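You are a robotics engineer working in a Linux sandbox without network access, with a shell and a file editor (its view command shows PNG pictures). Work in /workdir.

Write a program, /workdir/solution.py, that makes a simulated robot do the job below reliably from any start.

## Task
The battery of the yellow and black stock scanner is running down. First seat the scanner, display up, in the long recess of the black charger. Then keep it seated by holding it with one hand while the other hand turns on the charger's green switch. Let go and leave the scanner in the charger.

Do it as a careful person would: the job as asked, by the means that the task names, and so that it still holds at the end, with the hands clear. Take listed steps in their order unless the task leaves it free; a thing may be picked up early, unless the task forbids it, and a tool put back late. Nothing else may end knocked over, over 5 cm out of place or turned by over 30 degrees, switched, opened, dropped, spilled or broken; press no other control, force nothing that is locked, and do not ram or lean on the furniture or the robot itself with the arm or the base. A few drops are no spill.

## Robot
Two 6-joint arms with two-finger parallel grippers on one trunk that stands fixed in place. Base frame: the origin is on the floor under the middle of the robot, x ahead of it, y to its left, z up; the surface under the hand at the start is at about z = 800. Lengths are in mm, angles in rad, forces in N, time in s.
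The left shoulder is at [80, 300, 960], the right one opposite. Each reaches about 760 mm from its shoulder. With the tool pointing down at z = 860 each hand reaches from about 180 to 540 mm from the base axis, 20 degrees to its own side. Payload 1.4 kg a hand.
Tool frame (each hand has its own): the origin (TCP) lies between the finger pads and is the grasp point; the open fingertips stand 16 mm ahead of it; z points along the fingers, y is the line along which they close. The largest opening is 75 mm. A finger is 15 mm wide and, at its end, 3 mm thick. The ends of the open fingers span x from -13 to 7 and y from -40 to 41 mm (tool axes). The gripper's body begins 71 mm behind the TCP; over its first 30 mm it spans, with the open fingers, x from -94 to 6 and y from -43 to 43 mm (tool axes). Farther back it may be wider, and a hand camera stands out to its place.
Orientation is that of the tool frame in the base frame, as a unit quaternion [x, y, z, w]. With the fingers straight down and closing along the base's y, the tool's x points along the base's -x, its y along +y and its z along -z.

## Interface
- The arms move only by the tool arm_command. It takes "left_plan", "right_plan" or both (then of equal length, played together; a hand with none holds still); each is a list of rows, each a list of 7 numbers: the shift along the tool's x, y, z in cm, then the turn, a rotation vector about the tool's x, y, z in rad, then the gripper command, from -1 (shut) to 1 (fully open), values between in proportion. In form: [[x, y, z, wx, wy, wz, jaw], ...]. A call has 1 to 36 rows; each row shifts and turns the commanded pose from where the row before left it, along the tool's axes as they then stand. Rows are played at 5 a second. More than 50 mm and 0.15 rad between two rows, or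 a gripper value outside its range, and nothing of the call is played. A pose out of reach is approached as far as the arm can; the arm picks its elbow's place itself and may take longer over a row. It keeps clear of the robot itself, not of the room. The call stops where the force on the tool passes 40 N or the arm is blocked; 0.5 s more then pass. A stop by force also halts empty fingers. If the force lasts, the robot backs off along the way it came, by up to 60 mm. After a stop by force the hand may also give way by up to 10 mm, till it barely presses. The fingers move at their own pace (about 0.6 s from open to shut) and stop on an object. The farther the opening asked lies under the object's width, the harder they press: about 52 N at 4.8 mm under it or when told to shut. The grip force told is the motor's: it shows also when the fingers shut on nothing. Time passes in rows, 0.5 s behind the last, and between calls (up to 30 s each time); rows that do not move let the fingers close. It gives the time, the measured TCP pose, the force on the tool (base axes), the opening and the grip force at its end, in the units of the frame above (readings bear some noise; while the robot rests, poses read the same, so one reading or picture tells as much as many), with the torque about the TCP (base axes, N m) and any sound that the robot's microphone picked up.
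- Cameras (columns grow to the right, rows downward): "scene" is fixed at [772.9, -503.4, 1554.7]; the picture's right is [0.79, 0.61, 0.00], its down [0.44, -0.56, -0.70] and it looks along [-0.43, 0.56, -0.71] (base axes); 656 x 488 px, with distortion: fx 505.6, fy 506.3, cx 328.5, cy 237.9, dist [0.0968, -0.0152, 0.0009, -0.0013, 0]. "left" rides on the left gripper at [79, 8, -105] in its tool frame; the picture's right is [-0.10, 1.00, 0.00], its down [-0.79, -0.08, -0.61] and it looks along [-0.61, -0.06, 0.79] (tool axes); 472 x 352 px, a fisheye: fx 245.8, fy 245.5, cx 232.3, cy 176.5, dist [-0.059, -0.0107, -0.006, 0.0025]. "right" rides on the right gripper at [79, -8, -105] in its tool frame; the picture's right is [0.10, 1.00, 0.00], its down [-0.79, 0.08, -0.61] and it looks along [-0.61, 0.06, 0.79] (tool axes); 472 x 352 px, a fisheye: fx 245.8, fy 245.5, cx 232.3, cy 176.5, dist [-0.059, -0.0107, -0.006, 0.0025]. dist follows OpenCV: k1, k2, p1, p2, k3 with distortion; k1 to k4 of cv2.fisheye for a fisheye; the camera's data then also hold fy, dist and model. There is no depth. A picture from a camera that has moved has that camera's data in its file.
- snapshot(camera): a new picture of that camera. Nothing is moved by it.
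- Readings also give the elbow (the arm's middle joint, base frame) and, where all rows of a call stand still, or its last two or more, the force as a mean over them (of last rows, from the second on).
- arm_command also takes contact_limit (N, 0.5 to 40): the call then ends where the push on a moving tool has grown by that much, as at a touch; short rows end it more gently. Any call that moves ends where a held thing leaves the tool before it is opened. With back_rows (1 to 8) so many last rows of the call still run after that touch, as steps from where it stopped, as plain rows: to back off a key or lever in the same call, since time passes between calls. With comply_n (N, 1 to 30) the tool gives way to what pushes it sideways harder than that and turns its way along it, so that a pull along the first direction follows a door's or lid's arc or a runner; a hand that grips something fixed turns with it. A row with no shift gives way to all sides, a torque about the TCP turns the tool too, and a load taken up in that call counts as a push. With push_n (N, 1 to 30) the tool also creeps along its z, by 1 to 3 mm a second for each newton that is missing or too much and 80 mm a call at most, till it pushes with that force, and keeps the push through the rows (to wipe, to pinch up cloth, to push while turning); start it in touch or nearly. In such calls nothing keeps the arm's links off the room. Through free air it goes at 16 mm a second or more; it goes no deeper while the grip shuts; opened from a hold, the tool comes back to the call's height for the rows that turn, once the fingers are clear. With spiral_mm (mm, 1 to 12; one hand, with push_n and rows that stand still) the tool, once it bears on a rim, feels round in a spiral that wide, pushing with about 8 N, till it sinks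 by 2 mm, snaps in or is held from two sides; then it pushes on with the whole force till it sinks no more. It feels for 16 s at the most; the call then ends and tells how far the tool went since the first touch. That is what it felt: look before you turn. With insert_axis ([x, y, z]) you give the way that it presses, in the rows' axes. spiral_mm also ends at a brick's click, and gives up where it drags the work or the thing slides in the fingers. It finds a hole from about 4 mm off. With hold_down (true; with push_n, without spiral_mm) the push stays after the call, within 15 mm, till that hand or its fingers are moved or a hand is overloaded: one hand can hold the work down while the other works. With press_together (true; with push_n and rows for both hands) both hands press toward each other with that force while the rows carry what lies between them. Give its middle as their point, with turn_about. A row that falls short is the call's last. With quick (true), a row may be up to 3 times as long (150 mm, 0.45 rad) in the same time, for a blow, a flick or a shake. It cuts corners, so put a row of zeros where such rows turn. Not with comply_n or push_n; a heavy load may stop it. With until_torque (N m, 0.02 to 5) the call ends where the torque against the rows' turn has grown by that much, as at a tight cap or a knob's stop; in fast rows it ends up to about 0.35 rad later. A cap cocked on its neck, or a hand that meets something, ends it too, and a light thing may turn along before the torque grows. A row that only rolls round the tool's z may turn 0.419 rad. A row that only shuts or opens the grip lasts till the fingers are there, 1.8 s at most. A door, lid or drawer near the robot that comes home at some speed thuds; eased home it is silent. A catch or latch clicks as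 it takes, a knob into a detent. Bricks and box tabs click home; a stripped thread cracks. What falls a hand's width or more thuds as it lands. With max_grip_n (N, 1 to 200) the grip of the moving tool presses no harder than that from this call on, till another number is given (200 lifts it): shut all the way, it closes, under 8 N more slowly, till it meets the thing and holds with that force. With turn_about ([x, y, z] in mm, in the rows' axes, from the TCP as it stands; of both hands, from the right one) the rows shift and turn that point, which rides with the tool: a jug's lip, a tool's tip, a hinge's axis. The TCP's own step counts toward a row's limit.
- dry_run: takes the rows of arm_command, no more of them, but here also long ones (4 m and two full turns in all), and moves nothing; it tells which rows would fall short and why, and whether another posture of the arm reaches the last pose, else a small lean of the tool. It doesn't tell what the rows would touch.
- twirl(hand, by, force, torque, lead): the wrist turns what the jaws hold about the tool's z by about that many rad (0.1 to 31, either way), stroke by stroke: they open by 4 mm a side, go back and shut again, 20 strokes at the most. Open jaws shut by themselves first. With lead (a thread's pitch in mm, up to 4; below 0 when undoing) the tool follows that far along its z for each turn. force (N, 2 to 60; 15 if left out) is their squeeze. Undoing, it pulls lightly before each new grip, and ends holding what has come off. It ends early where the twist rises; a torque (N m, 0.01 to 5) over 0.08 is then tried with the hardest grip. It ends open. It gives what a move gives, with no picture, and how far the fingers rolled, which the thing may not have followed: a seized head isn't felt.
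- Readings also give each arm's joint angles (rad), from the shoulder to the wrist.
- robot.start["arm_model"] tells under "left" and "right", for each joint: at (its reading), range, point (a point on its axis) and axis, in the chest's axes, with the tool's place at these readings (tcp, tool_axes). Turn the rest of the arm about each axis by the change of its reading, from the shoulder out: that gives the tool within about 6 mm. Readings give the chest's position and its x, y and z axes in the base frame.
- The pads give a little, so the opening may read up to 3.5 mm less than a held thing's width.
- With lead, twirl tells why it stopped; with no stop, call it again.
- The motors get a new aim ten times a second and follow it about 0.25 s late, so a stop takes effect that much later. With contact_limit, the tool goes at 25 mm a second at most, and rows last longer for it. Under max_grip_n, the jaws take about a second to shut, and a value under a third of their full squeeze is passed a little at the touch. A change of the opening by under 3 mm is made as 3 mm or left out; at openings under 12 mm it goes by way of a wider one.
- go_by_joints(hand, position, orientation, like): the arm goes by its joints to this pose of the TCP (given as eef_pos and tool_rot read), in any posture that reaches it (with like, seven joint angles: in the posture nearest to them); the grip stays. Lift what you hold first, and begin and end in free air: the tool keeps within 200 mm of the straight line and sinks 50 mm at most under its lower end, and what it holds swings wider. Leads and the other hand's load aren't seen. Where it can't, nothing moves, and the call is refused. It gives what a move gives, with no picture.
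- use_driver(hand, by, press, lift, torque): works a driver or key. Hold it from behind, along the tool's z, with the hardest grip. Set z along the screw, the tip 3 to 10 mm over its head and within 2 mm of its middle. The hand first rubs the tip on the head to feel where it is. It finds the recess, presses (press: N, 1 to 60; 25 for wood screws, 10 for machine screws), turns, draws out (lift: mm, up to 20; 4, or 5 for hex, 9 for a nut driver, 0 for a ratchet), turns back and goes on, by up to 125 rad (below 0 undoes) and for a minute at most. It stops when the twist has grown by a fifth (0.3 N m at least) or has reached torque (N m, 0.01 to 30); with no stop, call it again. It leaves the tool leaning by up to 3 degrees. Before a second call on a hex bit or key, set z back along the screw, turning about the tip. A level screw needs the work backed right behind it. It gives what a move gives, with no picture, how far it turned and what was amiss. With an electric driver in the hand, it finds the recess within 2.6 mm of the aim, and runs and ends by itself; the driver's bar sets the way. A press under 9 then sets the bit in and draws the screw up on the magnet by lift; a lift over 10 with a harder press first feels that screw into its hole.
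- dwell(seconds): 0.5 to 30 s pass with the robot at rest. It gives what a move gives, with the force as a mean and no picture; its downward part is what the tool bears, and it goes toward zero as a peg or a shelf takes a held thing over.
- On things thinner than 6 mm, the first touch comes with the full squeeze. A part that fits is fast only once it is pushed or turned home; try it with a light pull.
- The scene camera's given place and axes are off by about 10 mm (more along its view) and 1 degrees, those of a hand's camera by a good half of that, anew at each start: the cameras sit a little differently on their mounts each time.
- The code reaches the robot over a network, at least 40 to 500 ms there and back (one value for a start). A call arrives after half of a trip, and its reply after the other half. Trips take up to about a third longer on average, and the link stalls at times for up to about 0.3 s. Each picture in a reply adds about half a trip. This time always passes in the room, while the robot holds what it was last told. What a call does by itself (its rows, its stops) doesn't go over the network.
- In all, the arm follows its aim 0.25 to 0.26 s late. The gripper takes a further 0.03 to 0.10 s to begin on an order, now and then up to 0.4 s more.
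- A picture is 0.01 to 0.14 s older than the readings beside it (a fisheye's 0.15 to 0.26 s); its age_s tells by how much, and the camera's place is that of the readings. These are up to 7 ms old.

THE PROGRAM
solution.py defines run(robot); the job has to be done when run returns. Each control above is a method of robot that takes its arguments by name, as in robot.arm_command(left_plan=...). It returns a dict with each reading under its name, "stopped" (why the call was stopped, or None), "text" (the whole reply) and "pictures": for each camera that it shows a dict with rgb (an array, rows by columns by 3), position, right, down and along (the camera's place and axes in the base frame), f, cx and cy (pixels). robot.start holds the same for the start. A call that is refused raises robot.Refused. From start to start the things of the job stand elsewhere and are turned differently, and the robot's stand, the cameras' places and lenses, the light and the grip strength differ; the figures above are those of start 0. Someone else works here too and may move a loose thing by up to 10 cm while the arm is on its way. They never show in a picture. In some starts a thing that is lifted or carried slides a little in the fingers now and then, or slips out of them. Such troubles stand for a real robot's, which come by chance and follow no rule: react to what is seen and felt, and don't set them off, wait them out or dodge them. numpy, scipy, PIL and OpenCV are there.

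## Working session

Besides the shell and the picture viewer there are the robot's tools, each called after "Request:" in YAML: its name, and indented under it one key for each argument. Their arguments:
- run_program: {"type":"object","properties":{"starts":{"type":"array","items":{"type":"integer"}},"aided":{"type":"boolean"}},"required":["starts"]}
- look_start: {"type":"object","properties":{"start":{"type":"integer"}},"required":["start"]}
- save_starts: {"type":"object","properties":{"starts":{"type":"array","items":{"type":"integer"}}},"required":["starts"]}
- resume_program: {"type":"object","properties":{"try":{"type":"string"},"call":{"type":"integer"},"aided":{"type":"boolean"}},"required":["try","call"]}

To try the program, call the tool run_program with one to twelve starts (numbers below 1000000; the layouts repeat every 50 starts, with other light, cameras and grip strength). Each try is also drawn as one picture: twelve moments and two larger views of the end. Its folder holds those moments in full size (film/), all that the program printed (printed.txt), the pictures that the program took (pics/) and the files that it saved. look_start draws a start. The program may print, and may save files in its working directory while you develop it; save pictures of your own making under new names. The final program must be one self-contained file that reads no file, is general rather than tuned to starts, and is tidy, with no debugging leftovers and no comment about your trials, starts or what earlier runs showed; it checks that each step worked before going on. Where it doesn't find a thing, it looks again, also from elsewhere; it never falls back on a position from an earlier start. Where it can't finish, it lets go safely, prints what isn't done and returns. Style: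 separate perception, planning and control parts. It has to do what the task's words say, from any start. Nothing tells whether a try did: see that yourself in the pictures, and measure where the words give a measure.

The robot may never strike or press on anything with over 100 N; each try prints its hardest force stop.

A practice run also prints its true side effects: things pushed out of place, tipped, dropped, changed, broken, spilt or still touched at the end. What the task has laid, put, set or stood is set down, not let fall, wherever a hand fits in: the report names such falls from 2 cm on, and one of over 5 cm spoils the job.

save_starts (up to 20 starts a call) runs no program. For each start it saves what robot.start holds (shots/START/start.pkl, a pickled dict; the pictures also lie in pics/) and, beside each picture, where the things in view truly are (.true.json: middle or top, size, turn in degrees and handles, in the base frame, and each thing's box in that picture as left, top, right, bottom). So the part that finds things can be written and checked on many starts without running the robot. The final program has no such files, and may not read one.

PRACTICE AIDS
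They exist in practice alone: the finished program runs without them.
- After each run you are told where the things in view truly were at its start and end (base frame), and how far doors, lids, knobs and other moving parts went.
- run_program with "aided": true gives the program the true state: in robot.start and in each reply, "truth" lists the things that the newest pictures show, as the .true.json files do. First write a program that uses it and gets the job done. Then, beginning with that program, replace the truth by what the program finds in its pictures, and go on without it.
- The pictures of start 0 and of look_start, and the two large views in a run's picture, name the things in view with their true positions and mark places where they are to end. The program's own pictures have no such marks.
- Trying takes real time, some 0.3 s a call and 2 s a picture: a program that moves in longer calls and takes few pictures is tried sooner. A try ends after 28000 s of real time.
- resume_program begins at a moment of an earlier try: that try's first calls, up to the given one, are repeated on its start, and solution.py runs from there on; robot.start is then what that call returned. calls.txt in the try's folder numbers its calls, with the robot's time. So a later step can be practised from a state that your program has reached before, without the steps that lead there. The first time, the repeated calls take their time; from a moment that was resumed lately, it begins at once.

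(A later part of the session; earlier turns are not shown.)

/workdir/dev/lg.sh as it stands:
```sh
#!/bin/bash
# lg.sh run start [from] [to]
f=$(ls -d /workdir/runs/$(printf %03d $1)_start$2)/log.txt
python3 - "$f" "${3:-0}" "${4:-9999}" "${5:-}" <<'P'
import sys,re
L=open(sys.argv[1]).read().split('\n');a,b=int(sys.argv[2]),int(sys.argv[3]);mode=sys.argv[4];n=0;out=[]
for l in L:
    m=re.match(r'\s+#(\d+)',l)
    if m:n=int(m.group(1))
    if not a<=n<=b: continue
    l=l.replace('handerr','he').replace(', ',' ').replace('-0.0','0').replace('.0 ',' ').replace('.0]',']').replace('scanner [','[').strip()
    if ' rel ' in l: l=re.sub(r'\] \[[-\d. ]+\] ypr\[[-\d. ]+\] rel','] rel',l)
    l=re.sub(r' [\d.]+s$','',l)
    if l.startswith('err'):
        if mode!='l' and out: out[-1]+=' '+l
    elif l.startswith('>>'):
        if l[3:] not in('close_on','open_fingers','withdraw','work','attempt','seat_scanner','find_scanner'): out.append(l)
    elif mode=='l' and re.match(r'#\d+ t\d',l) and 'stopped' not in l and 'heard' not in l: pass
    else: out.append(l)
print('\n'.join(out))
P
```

```bash
cd /workdir/dev && ./lg.sh 9 2 | head -230
```

```text
>> survey
#1 t3 left 7r  pos[282.8 260.2 940.6] F[0 -0.2 -2.5] op75 g0.1 q3 1.963 err [-1.8 0 -4.4 0 0.8 -0.1]
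#2 t6 left 13r  pos[328.8 130.4 1019.4] F[0.8 0.7 -1.7] op75 g0 q3 1.918 err [-1.2 0.4 -0.6 0.3 0.2 0.3]
#3 look scene charger [249/0.94] [639.7 -31.1 800] ypr[-0.4 0 0]
#4 look left charger [142/0.93] [637.6 -5.6 800] ypr[-0.6 0 0] he[2.2 0 2.6 1.1 -1.4 0.5]
#5 t11 left 17r  pos[328.7 150.3 1042.9] F[-2 0.9 -0.6] op75 g0.1 q3 1.487 err [0.7 -0.8 5.5 -0.4 -1.1 -0.4]
#6 look left gauge [123/0.94 71/0.86] rel [-196.4 377.7 0] ypr[1 0 0] he[3 -6.2 4 1.9 -1.6 0]
>> watch
#7 t17 right 23r  pos[550.6 -166.8 970.2] F[-7.4 -0.2 -2.3] op75 g0.1 q3 0.756 err [-0.2 -2.2 3.1 -0.4 -0.3 -0.4]
#8 look left scanner  NOT FOUND
#9 look right [234/0.91 49/0.80 80/0.86] rel [-323.8 -8.4 0] ypr[-22.2 0 0] ERR [1.2 -0.4 0] tilt0 he[-3 -5.8 -3.6 -0.8 0.7 0.6]
PLAN grip [-34 0 22] ypr[0 0 0] open 64 place [412.6 -3.1 800] ypr[-0.6 0 0]
>> grasp
#10 t20 left 3r  pos[329.2 150.6 1043.2] F[-1.3 1 -2] op64 g0 q3 1.487
#11 t24 left 18r  pos[288 12.2 886.3] F[-2.2 3.7 0] op64 g0.1 q3 1.438 err [2.6 3.2 1.8 0.2 -0.2 0.8]
#12 look left [4/1.00 0/0.00 203/0.96] rel [-324 -8.3 0] ypr[-21.4 0 0] ERR [1 -0.3 0] tilt0 he[5.4 -0.9 -0.7 2.4 -1.2 0.3]
#13 t26 left 3r  pos[280.7 5.9 886.4] F[0 0.4 0.4] op64 g0.1 q3 1.44 err [1.2 -1.4 -1.3 0.3 0.1 -0.4]
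#14 look left [4/0.80 0/0.00 198/0.95] rel [-324.4 -9.5 0] ypr[-22.1 0 0] ERR [0.6 -1.5 0] tilt0 he[6.1 -1.2 -0.4 2.5 -1 -0.3]
#15 t28 left 6r  pos[280.2 5 863] F[0.7 0.4 0.3] op64 g0 q3 1.527 err [1.1 -2.4 4.5 -0.8 -0.5 -0.1]
#16 t29 left 2r  pos[278.3 6.5 856.9] F[-0.4 0.5 1.7] op64 g0 q3 1.531 err [-0.8 -0.9 -1.5 -0.1 0.1 0.1]
#17 look left [10/1.00 0/0.00 207/0.94] rel [-323.3 -9 0] ypr[-22.2 0 0] ERR [1.7 -1 0] tilt0 he[6.4 -0.5 -0.5 2.7 -0.7 -0.4]
#18 t32 left 7r  pos[277.7 7.2 823.9] F[0.6 -0.2 1.8] op64 g0.1 q3 1.606 err [-1.7 -0.5 1.5 0 0 0]
#19 t32 left 2r  pos[278.1 8.5 821.5] F[-2.4 1.2 1.4] op64 g0.2 q3 1.607 err [-1.3 0.8 -0.9 0.2 0.3 0.1]
#20 t34 left 2r  pos[278.8 7.7 821.3] F[0.4 1.2 0.1] op64 g0 q3 1.607 err [-0.6 0 -1.2 0.1 -0.1 0.1]
#21 t35 left 3r  pos[279.2 8.2 821.1] F[-1.3 1.2 0.5] op35.7 g52.7 q3 1.607
>> lift
#22 t37 left 5r  pos[274.9 13 833.8] F[-0.6 -0.5 -3.6] op35.7 g53.1 q3 1.573 err [-4.3 4.8 -13 1.7 1.5 0]
#23 t38 left 4r  pos[279 7.6 848] F[1.7 -1.7 -3.7] op35.7 g52.8 q3 1.564 err [-0.2 -0.6 0.9 -0.1 0 -0.1]
#24 look right [233/0.91 50/0.79 58/0.97] rel [-323 -9.5 25.2] ypr[-22.5 -1 0.1] ERR [1.7 -0.4 -0.8] tilt0 he[-3.2 -5.6 -3.7 -0.7 0.6 0.6]
#25 t42 left 10r  pos[374 -0.2 863.8] F[-7.8 5.3 -3.2] op35.7 g52.8 q3 1.08 err [0.1 -2.3 11.6 -0.7 -1 -0.6]
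#26 t43 left 3r  pos[376.8 1.3 854.8] F[-1.1 0.2 -0.2] op35.7 g52.6 q3 1.089 err [3 -0.8 2.6 -0.8 -0.5 0]
#27 look right [228/0.89 43/0.83 73/0.95] rel [-225.8 -0.1 31.5] ypr[0.4 0.8 -0.7] ERR [-0.5 2.1 -1.5] tilt1 he[-3.4 -5.2 -4 -0.7 0.6 0.5]
>> set_down
#28 t46 left 9r  pos[376.7 1.2 823.7] F[-1.2 2.1 -0.8] op35.7 g53.1 q3 1.148 err [-0.6 -0.2 0.8 0 0.6 0.6]
#29 t47 left 3r  pos[378.1 1.3 822.4] F[-0.9 0.7 1.3] op35.7 g53.4 q3 1.15 err [0.8 0 1.5 -0.2 0.4 0.3]
#30 t48 left 3r  pos[378.3 1 822.3] F[-0.6 0 0.4] op48.8 g0.1 q3 1.15
#31 t51 left 11r  pos[378.6 2.5 890.9] F[-2.8 1.2 -1] op48.8 g0 q3 0.93 err [0.3 1.5 -6.4 0.6 0.8 -0.1]
#32 look left [41/0.95 20/1.00 182/0.95] rel [-222.6 -0.5 0] ypr[0 0 0] ERR [0.4 0.5 0] tilt0 he[4.4 -3.3 -1 2.8 -0.6 -1]
PLAN grip [-45 0 21] ypr[0 -44 0] open 64 place False
>> grasp
#33 t53 left 3r  pos[379.2 1.9 890.1] F[2 -2.7 -0.2] op63.8 g0 q3 0.934
#34 t56 left 13r  pos[369.2 2.5 887.1] F[2.9 -4.2 0.7] op63.8 g0 q3 1.89 err [0.1 0.2 0.3 0 0.4 -0.2]
#35 look left [93/0.93 41/0.87 128/0.76] rel [-222 -0.7 0] ypr[0.4 0 0] ERR [1 0.3 0] tilt0 he[1.2 -4.2 4.9 1.5 -1.3 0.2]
#36 t58 left 3r  pos[372.2 0.6 888.1] F[-0.7 2.6 0.9] op63.8 g0 q3 1.89 err [-0.5 0.4 6.9 -1.1 -0.4 0.3]
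#37 t60 left 3r  pos[372 0.5 879] F[-1.1 2.5 0] op63.8 g0 q3 1.885 err [-0.7 0.3 -2.2 0.3 0.3 0]
#38 look left [86/0.86 37/0.86 123/0.76] rel [-222.3 -1.3 0] ypr[0.5 0 0] ERR [0.7 -0.3 0] tilt0 he[1.8 -4.5 5.3 1.6 -1.4 0.3]
#39 t62 left 6r  pos[373.9 -1.6 857.1] F[0.3 0.5 1.9] op63.8 g0.1 q3 1.925 err [1.8 -1.8 5.2 -0.2 -0.2 -0.2]
#40 t63 left 2r  pos[372.7 0.5 850.5] F[-0.2 -0.4 1.4] op63.8 g0 q3 1.948 err [0.6 0.3 -1.3 -0.1 -0.2 -0.2]
#41 look left [35/0.48 35/0.85 53/0.34] [37/0.49 35/0.85 46/0.31] [41/0.52 35/0.85 42/0.28] [37/0.45 35/0.85 38/0.25] NOT FOUND
#42 look right [230/0.90 48/0.76 92/0.93] rel [-222.9 -1.7 0] ypr[0.6 0 0] ERR [0.1 -0.7 0] tilt0 he[-2.8 -6 -3 -0.9 0.7 0.8]
#43 t67 left 7r  pos[372.4 0.5 815.9] F[0.9 -1 1] op63.8 g0.1 q3 1.979 err [0.9 0.8 0.1 0.6 -0.1 0]
#44 t68 left 3r  pos[373 -0.7 815.9] F[-0.6 2 1.5] op35.5 g52.7 q3 1.979
>> lift
#45 t70 left 5r  pos[366 8.7 822.4] F[0.1 0 -4.5] op35.5 g52.8 q3 1.963 err [-7 9.4 -19 2.5 2 0.1]
#46 t71 left 5r  pos[367.9 1.4 839.1] F[0.5 0.5 -4] op35.5 g52.6 q3 1.946 err [-5.1 2.1 -2.6 0.4 1.3 -0.2]
#47 t72 left 2r  pos[371.2 -0.7 841.4] F[0.1 1 -4.5] op35.5 g53.3 q3 1.946 err [-1.8 0 -0.4 -0.1 0.5 -0.1]
#48 look right [234/0.91 46/0.74 78/0.95] rel [-226.3 -0.9 22.9] ypr[1.1 1 0.7] ERR [0 1.9 -1.1] tilt1 he[-3.2 -5.3 -3.9 -0.8 0.6 0.5]
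>> insert
#49 t74 left 4r  pos[384.3 -0.9 863.7] F[-1.2 0.2 -4] op35.5 g53.2 q3 1.92 err [-0.7 -2.1 0.6 -0.1 -0.8 0.4]
#50 look right [229/0.89 46/0.74 78/0.95] rel [-214.1 -2.5 46.2] ypr[0.3 -0.7 -0.2] ERR [-0.3 2.6 -1.8] tilt1 he[-3.5 -5 -4.2 -0.8 0.6 0.4]
#51 t80 left 22r  pos[597.2 -3.4 887.7] F[-10.2 5.7 -3.2] op35.5 g52.9 q3 0.815 err [-0.4 -3 17.7 -1.2 -0.2 -0.1]
#52 t81 left 3r  pos[598.6 -1.5 873.3] F[-1.9 0.1 -0.6] op35.5 g52.7 q3 0.822 err [1 -1.1 3.3 -0.4 0.2 -0.1]
#53 t82 left 2r  pos[597.3 -0.5 865.6] F[-4.1 2.7 -1.6] op35.5 g53.3 q3 0.855 err [-0.3 -0.1 -4.3 0 0.2 -0.3]
#54 t83 left 2r  pos[597.2 0.2 865.8] F[5.7 -4.6 -0.9] op35.5 g53.5 q3 0.855 err [-0.4 0.6 -4.1 0.1 0.5 -0.2]
#55 look right [139/0.86 7/0.78 65/0.82] rel [0.4 -0.1 44.6] ypr[-2.2 -0.2 -0.2] ERR [2.3 4 -2.4] tilt1 he[-3.4 -5.2 -3.8 -0.8 0.6 0.5]
#56 t85 left 2r  pos[599.1 0.8 872.5] F[-6.7 5 -3.1] op35.5 g53.2 q3 0.789 err [2.2 2.2 6.1 -0.1 -0.6 0]
#57 t86 left 2r  pos[597 -0.6 865.1] F[-4.7 4.8 -2] op35.5 g52.3 q3 0.787 err [0.1 0.8 -1.3 0.4 -0.2 0.3]
#58 look right [143/0.86 6/0.67 59/0.81] rel [0.9 2.7 44.9] ypr[0.2 -0.2 0.5] ERR [1.8 3.6 -2.1] tilt1 he[-3.6 -4.9 -3.9 -0.8 0.6 0.5]
>> set_down
#59 t88 left 6r  pos[600.5 -5.1 854.1] F[4 -2.1 0.5] op35.5 g53.3 q3 0.815 err [4.4 -2.1 8.5 -0.3 -1.1 0.4]
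#60 t90 left 8r  pos[602.3 -5.9 851.6] F[5.5 -3.2 2.9] op35.5 g52.7 q3 0.867 err [6.2 -2.9 7.9 -1.1 -2.3 0.4]
#61 t92 left 3r  pos[600.1 -4.5 849.9] F[0.5 -0.9 2.1] op48.6 g0.1 q3 0.867
#62 look right [137/0.86 4/0.80 46/0.64] rel [7.1 -0.2 26.9] ypr[0.2 -3 -10.4] ERR [3.2 7.1 -4.4] tilt12 he[-3.6 -5.2 -3.6 -0.8 0.7 0.5]
#63 t95 left 12r  pos[600.1 -4.5 921.2] F[1.9 -1.6 0.7] op48.6 g0 q3 0.565 err [0 0 -3.7 -0.1 -0.3 0]
#64 look left [136/0.70 0/0.00 105/0.64] rel [7.3 -7.8 30.3] ypr[2.4 -1 -11.4] ERR [3.9 -0.3 -1] tilt12 he[2.7 -8.6 3.2 1.8 -1 0.5]
PLAN grip [-45 0 21] ypr[0 -44 0] open 64 place False
>> grasp
#65 t98 left 3r  pos[599.8 -4.2 919.8] F[3.5 -1.6 1.2] op63.6 g0 q3 0.571
#66 t99 left 4r  pos[599 -2.5 905.1] F[6.2 -4.3 0.1] op63.6 g0.1 q3 0.911 err [-2.3 -0.6 -6.8 1.1 0.5 0]
#67 look left [193/0.82 0/0.00 83/0.52] rel [5 -8.3 30.8] ypr[3.8 -0.8 -12.2] ERR [1.5 -0.5 -0.6] tilt12 he[1.3 -9.9 2 1.5 -1.2 0.3]
#68 t101 left 3r  pos[599.8 -4.5 913] F[-2.1 1.2 -1.9] op63.6 g0 q3 0.885 err [-0.9 -1.8 -0.7 -0.1 0.3 -0.2]
#69 look left [158/0.78 0/0.00 74/0.46] [156/0.71 0/0.00 108/0.64] rel [6.5 -7.7 29.8] ypr[2.5 -1.5 -11.2] ERR [2.9 -0.2 -1.5] tilt12 he[1.3 -10.8 2.2 1.8 -1 0.3]
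#70 t103 left 6r  pos[603.4 -0.6 887.9] F[3.7 -2.9 0] op63.6 g0 q3 1.005 err [0.9 0.1 4.8 -0.5 -0.2 0.4]
#71 t104 left 2r  pos[601.6 0.7 879.8] F[-7.6 3.3 -1.5] op63.6 g0 q3 1.03 err [-0.9 1.4 -3.2 0 0.2 0]
#72 t105 left 2r  pos[603.8 -0.7 885.7] F[-2.2 1.7 -0.1] op63.6 g0 q3 1.012 err [1.3 0 2.6 -0.2 -0.3 0]
#73 t106 left 2r  pos[603.3 -0.5 885.7] F[-2 0.5 -0.2] op63.6 g0.1 q3 1.011 err [0.8 0.2 2.6 -0.2 -0.2 0]
#74 look left [206/0.75 0/0.00 44/0.27] [205/0.73 0/0.00 38/0.26] [222/0.61 0/0.00 11/0.19] [173/0.68 0/0.00 40/0.26] [152/0.68 0/0.00 28/0.18] NOT FOUND
#75 look right [141/0.87 24/0.92 51/0.59] rel [5.3 -4.5 30.3] ypr[2.6 0.1 -11.5] ERR [2.2 3.1 -1.1] tilt12 he[-3.5 -5.5 -3.4 -0.8 0.7 0.6]
#76 t110 left 7r  pos[603.4 0.9 859] F[-4 1.9 1.1] op63.6 g0.1 q3 1.038 err [1.5 -1.8 10.2 0.3 -0.6 0]
#77 t112 left 3r  pos[603.1 3.1 850.9] F[0.5 -0.4 1.3] op63.6 g0.1 q3 1.065 err [1.2 0.4 2.1 -0.1 -0.3 -0.2]
#78 t113 left 2r  pos[602.6 2.3 849.4] F[0 0.5 1.5] op63.6 g0.1 q3 1.07 err [0.7 -0.4 0.6 -0.3 -0.2 -0.1]
#79 t114 left 3r  pos[602.4 1.6 849.6] F[-1.5 -0.9 1.9] op35.9 g52.8 q3 1.07
>> lift
#80 t116 left 5r  pos[597.8 3.8 852.7] F[-5 2.6 -1.3] op35.9 g52.9 q3 1.038 err [-4.6 2.2 -16.7 0.9 1.7 0]
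#81 t117 left 4r  pos[597 4.3 854.6] F[-2.7 1 -2.8] op35.9 g53.2 q3 1.018 err [-5.4 2.7 -14.8 1.3 2.3 0.1]
#82 t119 left 4r  pos[598.7 3.6 858.4] F[3.2 -0.5 -4.1] op35.9 g52.8 q3 1.019 err [-3.7 2 -11 1 1.6 0]
#83 t120 left 3r  pos[603.1 2 873.1] F[12.8 -8.5 -1.6] op35.9 g53 q3 1.023 err [0.7 0.4 3.5 -0.3 -0.1 0]
#84 look right [158/0.83 18/0.95 55/0.68] rel [4 -4.1 51.7] ypr[-0.1 -0.4 -12] ERR [0.9 1.7 -0.7] tilt12 he[-3.4 -5.2 -3.5 -0.8 0.7 0.6]
>> insert
#85 t122 left 6r  pos[600.9 -0.6 880.5] F[-7.7 5.5 -2.6] op35.9 g53.1 q3 0.822 err [1.6 -1.6 14.1 -1.6 -1.1 -0.1]
#86 t124 left 3r  pos[601.5 1.4 870.3] F[-4.1 3 -1.4] op35.9 g52 q3 0.801 err [2.2 0.4 3.9 0 -0.6 -0.3]
#87 t124 left 2r  pos[601 1.4 868.1] F[0.3 -0.7 -0.2] op35.9 g53 q3 0.799 err [1.7 0.4 1.7 0.1 -0.4 -0.2]
#88 t126 left 2r  pos[599.1 0.6 866] F[-3.1 1.9 -1.4] op35.9 g52.6 q3 0.78 err [-0.2 -0.4 -0.3 0.2 0.3 0.1]
#89 look right [147/0.89 12/0.86 59/0.79] rel [1.7 2.9 45.1] ypr[-0.1 -0.2 0.2] ERR [1.6 2.8 -1.9] tilt0 he[-3.7 -4.8 -3.9 -0.7 0.7 0.5]
#90 t127 left 2r  pos[596.8 -1.5 863] F[-5.7 5.7 -1.1] op35.9 g52.9 q3 0.775 err [-0.7 0.8 -3.1 0.3 0.2 -0.3]
#91 t128 left 2r  pos[598.3 -2.7 867.4] F[-6.3 5.4 -1.7] op35.9 g52.7 q3 0.75 err [0.8 -0.4 1.3 -0.2 0 0]
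#92 look right [145/0.87 13/0.87 61/0.78] rel [0.8 -0.6 46.3] ypr[-0.5 -0.5 0.2] ERR [0.7 3.4 -1.7] tilt0 he[-4 -4.5 -4.4 -0.7 0.6 0.4]
>> set_down
#93 t130 left 7r  pos[600.3 -5.7 855.6] F[-2.2 3.1 0.1] op35.9 g52.3 q3 0.754 err [2.5 -3.2 9 -0.4 -0.7 0.1]
#94 t133 left 10r  pos[605.2 -6.6 853] F[3.6 -3.3 2.7] op35.9 g53.4 q3 0.782 err [7.5 -4.1 8.2 -1 -2 0.6]
#95 t134 left 3r  pos[603.4 -5.7 849.2] F[3.5 -2.4 3.8] op48.6 g0.1 q3 0.799
#96 look right [139/0.87 5/0.83 50/0.72] rel [7 -0.8 27.2] ypr[0.4 -2.9 -10.7] ERR [3.1 6.5 -4.1] tilt12 he[-4.3 -4.2 -4.3 -0.7 0.4 0.4]
#97 t138 left 12r  pos[603 -5.6 919.3] F[-4 1.8 1.2] op48.8 g0 q3 0.321 err [-0.4 0.1 -4.9 0 0.4 -0.1]
#98 look left [134/0.86 0/0.00 109/0.65] rel [6.9 -8.5 30.4] ypr[3.2 -1.1 -11.8] ERR [3.3 -0.8 -1] tilt12 he[3.5 -10.7 4.3 1.8 -1 0.4]
PLAN grip [-45 0 21] ypr[0 -44 0] open 64 place False
>> grasp
#99 t140 left 3r  pos[602.7 -5.7 914.5] F[0.7 0.4 1.6] op63.8 g0.1 q3 0.335
#100 t142 left 4r  pos[600.1 -0.2 900] F[5 -3.1 0.1] op63.8 g0.1 q3 0.93 err [-0.9 0.6 -10.6 0.9 0.6 0.3]
#101 look left [187/0.75 0/0.00 98/0.61] rel [5.6 -8.4 30.8] ypr[3.4 -1 -11.9] ERR [2.1 -0.7 -0.6] tilt12 he[1.3 -10.5 2.5 1.6 -0.9 0.6]
#102 t144 left 4r  pos[601 -1.6 910.4] F[0.9 -0.2 -1.9] op63.8 g0 q3 0.911 err [-0.6 0.5 -2.8 0.1 0.5 -0.1]
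#103 t145 left 2r  pos[600.9 -1.4 910.9] F[-0.3 0.2 -2.3] op63.8 g0.1 q3 0.911 err [-0.7 0.7 -2.3 0.2 0.4 -0.1]
#104 look left [156/0.79 0/0.00 83/0.51] rel [4.2 -9 31] ypr[4.6 -0.8 -11.8] ERR [0.6 -1.3 -0.4] tilt12 he[1.5 -9.9 1.7 1.8 -1.1 0.4]
#105 t147 left 5r  pos[604.3 -5.2 904.3] F[1.3 -0.5 0.2] op63.8 g0 q3 0.951 err [4.6 -1.1 18.9 -1.2 -1.4 -0.2]
#106 t149 left 4r  pos[601.6 -3.6 891.2] F[0.5 0.8 1.3] op63.8 g0.1 q3 0.977 err [1.9 0.5 5.9 -0.3 -0.6 0.1]
#107 t150 left 2r  pos[598.2 -3.6 881.8] F[-4.7 2.8 0.6] op63.8 g0.1 q3 0.984 err [-1.5 0.5 -3.4 0.3 0.3 0.1]
#108 t151 left 2r  pos[599.3 -4.7 884.1] F[-6.9 5 -0.2] op63.8 g0 q3 0.962 err [-0.4 -0.6 -1.2 0.3 0.3 0]
#109 look left [195/0.75 0/0.00 58/0.38] [202/0.77 0/0.00 43/0.29] [182/0.61 0/0.00 15/0.26] [176/0.69 0/0.00 41/0.27] [202/0.76 0/0.00 35/0.22] [158/0.78 0/0.00 20/0.12] NOT FOUND
#110 look right [139/0.86 20/0.91 59/0.68] rel [3.6 -6.3 31] ypr[1.9 -0.6 -12.1] ERR [0.3 1.4 -0.4] tilt12 he[-3.9 -4.6 -4 -0.7 0.5 0.5]
#111 t156 left 7r  pos[599.9 -2.3 854.6] F[-0.3 0 1.8] op63.8 g0.1 q3 1.086 err [0.6 -3.1 5.2 -0.2 -0.3 0.4]
#112 t156 left 2r  pos[598.2 1.2 846] F[1.3 -1.4 2.7] op63.8 g0.2 q3 1.119 err [-1.1 0.4 -3.2 0 -0.1 0.1]
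#113 t158 left 2r  pos[598.1 1.2 846.2] F[-3.7 1 0.2] op63.8 g0.1 q3 1.117 err [-1.2 0.4 -3 0.1 0.1 -0.3]
#114 t159 left 2r  pos[598.7 1.3 847.7] F[-6.2 2.7 -0.7] op63.8 g0.2 q3 1.11 err [-0.6 0.5 -1.5 0.1 0.3 -0.1]
#115 t160 left 3r  pos[599 0.7 849.9] F[-2.3 1.2 1.2] op35.5 g53.2 q3 1.101
>> lift
#116 t162 left 5r  pos[594.5 3.6 854.5] F[-5 2.2 -1.8] op35.5 g52.6 q3 1.056 err [-4.5 2.9 -15.2 1.1 2 0]
#117 t163 left 4r  pos[593.8 2.8 855.9] F[3.7 -0.5 -3.2] op35.5 g53.1 q3 1.052 err [-5.2 2.1 -13.8 0.9 2.1 -0.1]
#118 t164 left 4r  pos[595.6 2.1 859] F[0.6 -0.7 -4.3] op35.5 g53.1 q3 1.049 err [-3.4 1.4 -10.8 0.7 1.5 -0.1]
#119 t166 left 3r  pos[599.7 -0.5 873.7] F[1.1 -1 -3.7] op35.5 g53.3 q3 1.052 err [0.7 -1.2 3.8 -0.2 -0.2 -0.2]
#120 look right [161/0.85 20/0.83 54/0.65] rel [4.8 -4.5 52.2] ypr[-0.4 -0.6 -11.9] ERR [0.7 2.2 -1.1] tilt12 he[-3.9 -4.5 -4.4 -0.7 0.5 0.5]
>> insert
#121 t168 left 6r  pos[600.1 -0.6 883.5] F[-7.3 5.2 -3.4] op35.5 g52.7 q3 0.852 err [5 0.5 17.2 -1.5 -1.8 0.1]
#122 t169 left 3r  pos[598 -0.7 871.6] F[-10.9 8.4 -2.7] op35.5 g53.7 q3 0.822 err [2.9 0.4 5.3 -0.2 -0.6 -0.1]
#123 t170 left 2r  pos[595.5 -1.5 866] F[-0.8 0.2 -1.2] op35.5 g53 q3 0.819 err [0.4 -0.4 -0.2 0.4 0.2 -0.2]
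#124 look right [148/0.89 13/0.87 59/0.76] rel [1.9 1 45] ypr[-0.1 -0.2 0.3] ERR [0.8 2.9 -1] tilt0 he[-4 -4.4 -4.7 -0.7 0.4 0.4]
>> set_down
#125 t173 left 6r  pos[597.8 -7.1 854.7] F[0.9 -1.6 1.1] op35.5 g53.2 q3 0.859 err [4 -4.7 8.3 -0.5 -1.5 0.1]
#126 t174 left 6r  pos[599.8 -5 853.9] F[-4.1 1.1 1.7] op35.5 g53.1 q3 0.845 err [6 -2.6 9.4 -0.7 -1.2 0.2]
#127 t176 left 3r  pos[598.6 -4.4 851.4] F[0.2 -0.3 1.3] op48.6 g0.1 q3 0.855
#128 look right [130/0.82 3/0.75 53/0.69] rel [8.3 -3.2 27.6] ypr[-1.7 -2.4 -11.4] ERR [3.7 7.4 -3.7] tilt13 he[-4.5 -4 -4.2 -0.8 0.4 0.3]
#129 t179 left 12r  pos[602.1 -6.1 929.1] F[-2.6 1.5 1] op48.6 g0.1 q3 0.314 err [3.5 -1.7 2.5 -0.2 -0.2 -0.2]
#130 look left [137/0.86 0/0.00 114/0.72] rel [7.3 -11 31] ypr[1 -0.9 -12.5] ERR [3 -0.1 -0.4] tilt13 he[3.1 -11.5 3.9 1.7 -1.2 0.4]
PLAN grip [-45 0 21] ypr[0 -44 0] open 64 place False
>> grasp
#131 t181 left 3r  pos[600.8 -4.8 917.8] F[2 -1.4 0.2] op63.6 g0.1 q3 0.354
#132 t183 left 5r  pos[602.2 -2.2 909.4] F[6.3 -4.5 0.6] op63.6 g0 q3 0.909 err [-0.1 -1.4 -2.4 0.5 0.2 -0.2]
#133 look left [112/0.74 0/0.00 108/0.68] rel [6.8 -10.9 31.1] ypr[1.4 -1 -13] ERR [2.4 0.1 -0.3] tilt13 he[0.8 -10.1 2.7 1.4 -0.9 0.5]
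#134 t185 left 2r  pos[601.5 -1.9 911.8] F[2.5 -1.4 0] op63.6 g0 q3 0.934 err [-1.5 1.3 -1.3 0.3 0.3 0]
#135 look left [105/0.71 0/0.00 109/0.68] rel [7.5 -11 30.8] ypr[1.5 -1.2 -12.8] ERR [3 -0.1 -0.7] tilt13 he[1 -10.2 2.6 1.3 -0.9 0.6]
#136 t187 left 6r  pos[605.5 -4.7 897.3] F[0.9 -0.6 2.8] op63.6 g0.1 q3 1.019 err [2 -1.3 13.4 -1 -1.1 0]
#137 t188 left 4r  pos[604.4 -3.7 888.8] F[-3.5 2.3 1.4] op63.6 g0 q3 1.026 err [0.9 -0.3 5 -0.6 -0.4 0.2]
#138 t190 left 2r  pos[604.4 -2.9 879.9] F[-12.2 7.4 0.4] op63.6 g0.1 q3 1.012 err [0.9 0.5 -3.9 0 0.3 0.1]
#139 t190 left 2r  pos[604.2 -3.9 880.2] F[2.1 -1.5 -0.7] op63.6 g0 q3 1.016 err [0.7 -0.5 -3.6 0.1 0.1 0.1]
#140 look left [209/0.75 0/0.00 57/0.34] [205/0.73 0/0.00 46/0.30] [214/0.59 0/0.00 3/0.05] [212/0.58 0/0.00 10/0.17] [176/0.66 0/0.00 52/0.36] [213/0.59 0/0.00 13/0.34] [214/0.60 0/0.00 16/0.36] [214/0.60 0/0.00 23/0.28] NOT FOUND
#141 look right [129/0.81 26/0.93 46/0.53] rel [6.8 -7.6 30.2] ypr[1.4 -0.3 -12.2] ERR [2.6 3.2 -1.2] tilt13 he[-4.4 -4.6 -3.9 -0.8 0.5 0.4]
#142 t195 left 6r  pos[602.8 -0.4 855.4] F[-7.3 3.4 0.9] op63.6 g0.1 q3 1.082 err [-0.4 -0.4 7.5 0.2 -0.6 0]
#143 t196 left 3r  pos[603 0.6 847.4] F[1.6 -2.1 1] op63.6 g0 q3 1.084 err [-0.2 0.6 -0.5 0.1 -0.1 -0.1]
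#144 t197 left 3r  pos[602.7 0.1 846.2] F[-5 1.9 0.3] op35.9 g53.1 q3 1.073
>> lift
#145 t199 left 5r  pos[598.9 2.1 849.3] F[-3.1 1.5 -0.9] op35.9 g53.1 q3 1.047 err [-3.8 2 -16.7 0.8 1.3 0.1]
#146 t200 left 4r  pos[596.3 3.9 852.2] F[1.8 -0.3 -3.1] op35.9 g52.6 q3 1.025 err [-6.4 3.8 -13.7 1.3 2.4 0.1]
#147 t202 left 4r  pos[600.1 1.6 860.9] F[4.4 -2.7 -2.8] op35.9 g53.1 q3 1.026 err [-2.6 1.5 -5.2 0.5 1.1 0]
#148 t203 left 2r  pos[602.8 -0.2 864.4] F[6 -5.2 -1.9] op35.9 g52.5 q3 1.033 err [0.1 -0.3 -1.8 0.1 0 -0.2]
#149 look right [141/0.84 16/0.94 56/0.70] rel [5.2 -5.2 46.3] ypr[-1.9 -0.8 -12.2] ERR [1 2.6 -1.1] tilt12 he[-4.2 -4.4 -4.3 -0.7 0.5 0.4]
>> insert
#150 t205 left 6r  pos[600.2 -0.3 879.3] F[-8.3 6.5 -3] op35.9 g53 q3 0.81 err [2.3 0.6 16.3 -1.7 -1.4 0]
#151 t206 left 3r  pos[601.5 -1.6 869.2] F[-3.9 3.6 -2] op35.9 g53 q3 0.731 err [3.6 -0.7 6.2 0 -0.6 -0.2]
#152 t208 left 2r  pos[598.5 -0.6 860.9] F[1 0.1 -0.5] op35.9 g53.1 q3 0.761 err [0.6 0.3 -2 0.3 0.2 0]
#153 t209 left 2r  pos[598.4 -0.7 860.9] F[-0.6 1.5 -1.8] op35.9 g53.4 q3 0.761 err [0.4 0.2 -2 0.3 0.2 0]
#154 look right [145/0.87 8/0.89 58/0.76] rel [2.4 2 43.3] ypr[-0.9 -0.9 0.5] ERR [1.1 2.8 -1.7] tilt0 he[-4.3 -3.8 -4.8 -0.7 0.5 0.3]
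#155 t210 left 2r  pos[595.8 -3 864.5] F[-7 4.9 -2.1] op35.9 g52.8 q3 0.712 err [-0.7 0.2 1.1 0 -0.2 0.1]
#156 look right [143/0.87 11/0.79 63/0.85] rel [-0.5 0.5 45.8] ypr[-0.5 -0.3 0.1] ERR [1.4 3.5 -2.2] tilt1 he[-4.2 -3.7 -5 -0.7 0.5 0.4]
>> set_down
#157 t212 left 7r  pos[598.6 -6.3 852.4] F[-5.2 4.4 0.3] op35.9 g53.1 q3 0.707 err [2.1 -2.4 8.3 -0.2 -0.6 0]
#158 t215 left 9r  pos[603.8 -7.1 850.3] F[4.5 -3.7 3.3] op35.9 g53.3 q3 0.723 err [7.3 -3.2 8 -1 -1.6 0.4]
#159 t216 left 3r  pos[603.1 -4.6 849.7] F[3.8 -2.4 3.1] op48.8 g0.1 q3 0.737
#160 look right [134/0.83 5/0.83 49/0.69] rel [8.1 0.5 26.8] ypr[-1.1 -2.5 -10.4] ERR [4.4 7.7 -4.6] tilt12 he[-4.2 -3.7 -4.6 -0.6 0.4 0.4]
#161 t219 left 12r  pos[601.4 -3.3 913.2] F[-3.1 0.7 0.2] op48.8 g0 q3 0.288  {'left hand out of reach approached as far as the arm can': 'row 10 (row 10: the arm is stretched; short by 6 mm and 0 rad)'} err [-1.7 1.3 -11.4 -0.1 0.4 -0.2]
TROUBLE ('the scanner does not go into the recess',)
>> let_go
#162 t221 left 3r  pos[601.8 -3.9 915.4] F[-2.7 0.9 0.2] op61.8 g0.1 q3 0.279
#163 t222 left 10r  pos[597 -1.1 906.1] F[2.2 -2.6 -1.5] op61.8 g0 q3 0.286  {'left hand out of reach approached as far as the arm can': 'row 3 (row 3: the arm is stretched; short by 9 mm and 0 rad)'} err [-4.8 2.8 -84.1 1.1 1.6 0]
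>> watch
#164 look left [175/0.85 0/0.00 96/0.56] rel [6.5 -8.5 30.1] ypr[2 -1.9 -12.1] ERR [2.8 -0.8 -1.3] tilt12 he[3.1 -10.8 4.5 1.6 -1.2 0.4]
PLAN grip [-45 0 21] ypr[0 -47 0] open 47 place False
>> grasp
#165 t224 left 3r  pos[596.4 -0.5 904.1] F[1.9 -2.3 -0.7] op46.8 g0.1 q3 0.295
#166 t226 left 5r  pos[602.3 -1.1 915.3] F[6.7 -4.8 0.9] op46.8 g0.1 q3 1.079 err [1.5 -1.2 5.5 0 -0.9 0]
#167 look left [94/0.76 0/0.00 79/0.49] [93/0.76 0/0.00 78/0.49] [132/0.68 0/0.00 25/0.17] [91/0.69 0/0.00 24/0.16] [133/0.80 0/0.00 35/0.24] [74/0.59 0/0.00 29/0.17] NOT FOUND
#168 look right [140/0.88 34/0.85 62/0.61] rel [4.9 -4.8 30.2] ypr[0 -0.7 -11.8] ERR [1.7 2.9 -1.2] tilt12 he[-3.7 -4.9 -3.9 -0.6 0.5 0.6]
#169 t229 left 3r  pos[600.3 5.1 911] F[2.8 -3.1 -1.4] op46.8 g0 q3 1.082 err [0.6 -0.2 0.3 -0.5 -0.3 0.4]
#170 look left [105/0.73 0/0.00 99/0.62] rel [5.7 -8.3 31] ypr[1.8 -1 -12.4] ERR [2.3 -0.5 -0.4] tilt12 he[0.3 -9.9 2.9 1.1 -1.1 0.7]
#171 t232 left 6r  pos[604.2 -0.6 900.3] F[1.1 -0.2 1.6] op46.8 g0.1 q3 1.101 err [1.9 0.9 16.2 -0.4 -0.9 -0.7]
#172 t233 left 4r  pos[602.3 -2.2 883.2] F[-4.4 1.8 0.3] op46.8 g0.1 q3 1.108 err [0 -0.6 -0.8 -0.1 0 0.4]
#173 look left [213/0.79 0/0.00 49/0.31] [213/0.78 0/0.00 39/0.28] [158/0.67 0/0.00 22/0.16] [214/0.78 0/0.00 36/0.25] [222/0.63 0/0.00 18/0.26] [233/0.65 0/0.00 11/0.31] NOT FOUND
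#174 look right [141/0.82 22/0.88 52/0.60] rel [7.3 -5.1 27.9] ypr[3.5 -2.6 -10.1] ERR [3.3 1.9 -3.3] tilt12 he[-3.8 -5.3 -3.1 -0.7 0.6 0.7]
#175 t237 left 7r  pos[603.6 -0.4 845.7] F[0.1 1.9 1.2] op46.8 g0.1 q3 1.175 err [0.3 0.2 1.8 -0.4 0.2 0]
#176 t238 left 2r  pos[603.4 -0.1 842.4] F[-0.8 0.9 2.1] op46.8 g0.1 q3 1.176 err [0.1 0.5 -1.4 -0.1 0.2 0.1]
#177 t239 left 2r  pos[603.8 -0.4 842.1] F[1.3 -0.4 1.8] op46.8 g0.1 q3 1.183 err [0.5 0.2 -1.8 0.3 -0.3 0.3]
#178 t240 left 2r  pos[604.2 0 842] F[-1.4 1.7 0.6] op46.8 g0.3 q3 1.183 err [0.9 0.6 -1.9 0.2 -0.3 0.1]
#179 t242 left 3r  pos[603.9 -1.6 842.4] F[-0.7 1 0.3] op36.1 g53 q3 1.183
>> lift
#180 t243 left 5r  pos[597.9 0.9 842.8] F[0.8 -0.2 -3.4] op35.7 g51 q3 1.159 err [-6 2.5 -19.3 1.3 2.1 -0.3]
#181 t245 left 5r  pos[596.6 1.9 847.4] F[4.3 -1.3 -4.2] op35.7 g50.2 q3 1.155 err [-7.3 3.5 -14.7 1.4 2.2 -0.3]
#182 t246 left 4r  pos[600.3 0.3 857.3] F[-1.1 -0.3 -4.1] op35.7 g51.2 q3 1.147 err [-3.6 1.9 -4.9 0.8 1.3 -0.2]
#183 t247 left 2r  pos[604.1 -2.5 867.1] F[4.6 -2 -2.5] op35.7 g50.7 q3 1.148 err [0.2 -0.9 4.7 -0.5 -0.3 -0.1]
#184 look right [164/0.83 8/0.73 55/0.74] rel [4.8 -3.9 54] ypr[1.2 -2.3 -10.1] ERR [1.1 2.2 -1.2] tilt11 he[-3.6 -4.2 -4.4 -0.7 0.6 0.6]
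>> insert
#185 t250 left 5r  pos[604 -3.5 875.9] F[-6.4 4.7 -1.5] op35.7 g50.7 q3 0.974 err [4.1 -2.8 16.6 -1.6 -1.8 0.1]
#186 t251 left 3r  pos[602.1 -2.2 863.9] F[-3.3 2.2 -1] op35.7 g50.4 q3 0.946 err [2.2 -1.5 4.7 -0.1 -0.3 0.2]
#187 t252 left 2r  pos[602 -1.3 861.9] F[-1.4 0.8 -0.3] op35.7 g50.5 q3 0.949 err [2.1 -0.6 2.7 0.2 -0.2 0]
#188 t253 left 2r  pos[598.4 0.4 854.6] F[4.9 -4 -0.6] op35.7 g50.5 q3 0.972 err [-1.5 1.1 -4.4 0.6 0.5 -0.1]
#189 look right [145/0.90 3/1.00 61/0.80] rel [1.1 3.5 40] ypr[-1.3 -1 0.6] ERR [2.8 4.3 -1] tilt1 he[-4.1 -3.9 -4.4 -0.7 0.5 0.4]
#190 t254 left 2r  pos[596.5 -1.6 858] F[-6.8 5.2 -2.6] op35.7 g50.7 q3 0.916 err [-1.2 2.4 -2.5 0.3 0.1 -0.3]
#191 t255 left 2r  pos[599.2 -5 863] F[-5.8 5.9 -1.9] op35.7 g50.4 q3 0.869 err [1.4 -1 2.4 -0.2 -0.1 0]
#192 t256 left 2r  pos[599 -5.2 862.1] F[1.3 -0.9 -1] op35.7 g50.8 q3 0.876 err [1.2 -1.2 1.5 -0.3 -0.2 0.1]
#193 t258 left 2r  pos[595.9 -3.2 854.2] F[1.3 -0.7 -1.8] op35.7 g49.9 q3 0.902 err [-1.9 0.8 -6.3 0.1 0.5 0]
#194 look right [140/0.87 2/1.00 65/0.82] rel [-1.2 2.5 36.7] ypr[-0.6 0.5 0.3] ERR [2.9 5.4 -3.3] tilt2 he[-4.1 -3.6 -4.3 -0.7 0.5 0.3]
#195 t259 left 2r  pos[596.5 -5.6 862.5] F[-4.7 4.6 -2.7] op35.7 g50.5 q3 0.864 err [-0.6 0.5 0.3 0 0.3 0.2]
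#196 look right [146/0.89 6/0.86 63/0.83] rel [-1.6 -0.7 46.3] ypr[0.6 0.5 0.1] ERR [1.6 4.3 -2.7] tilt2 he[-4.3 -3.4 -4.8 -0.7 0.4 0.3]
>> set_down
```

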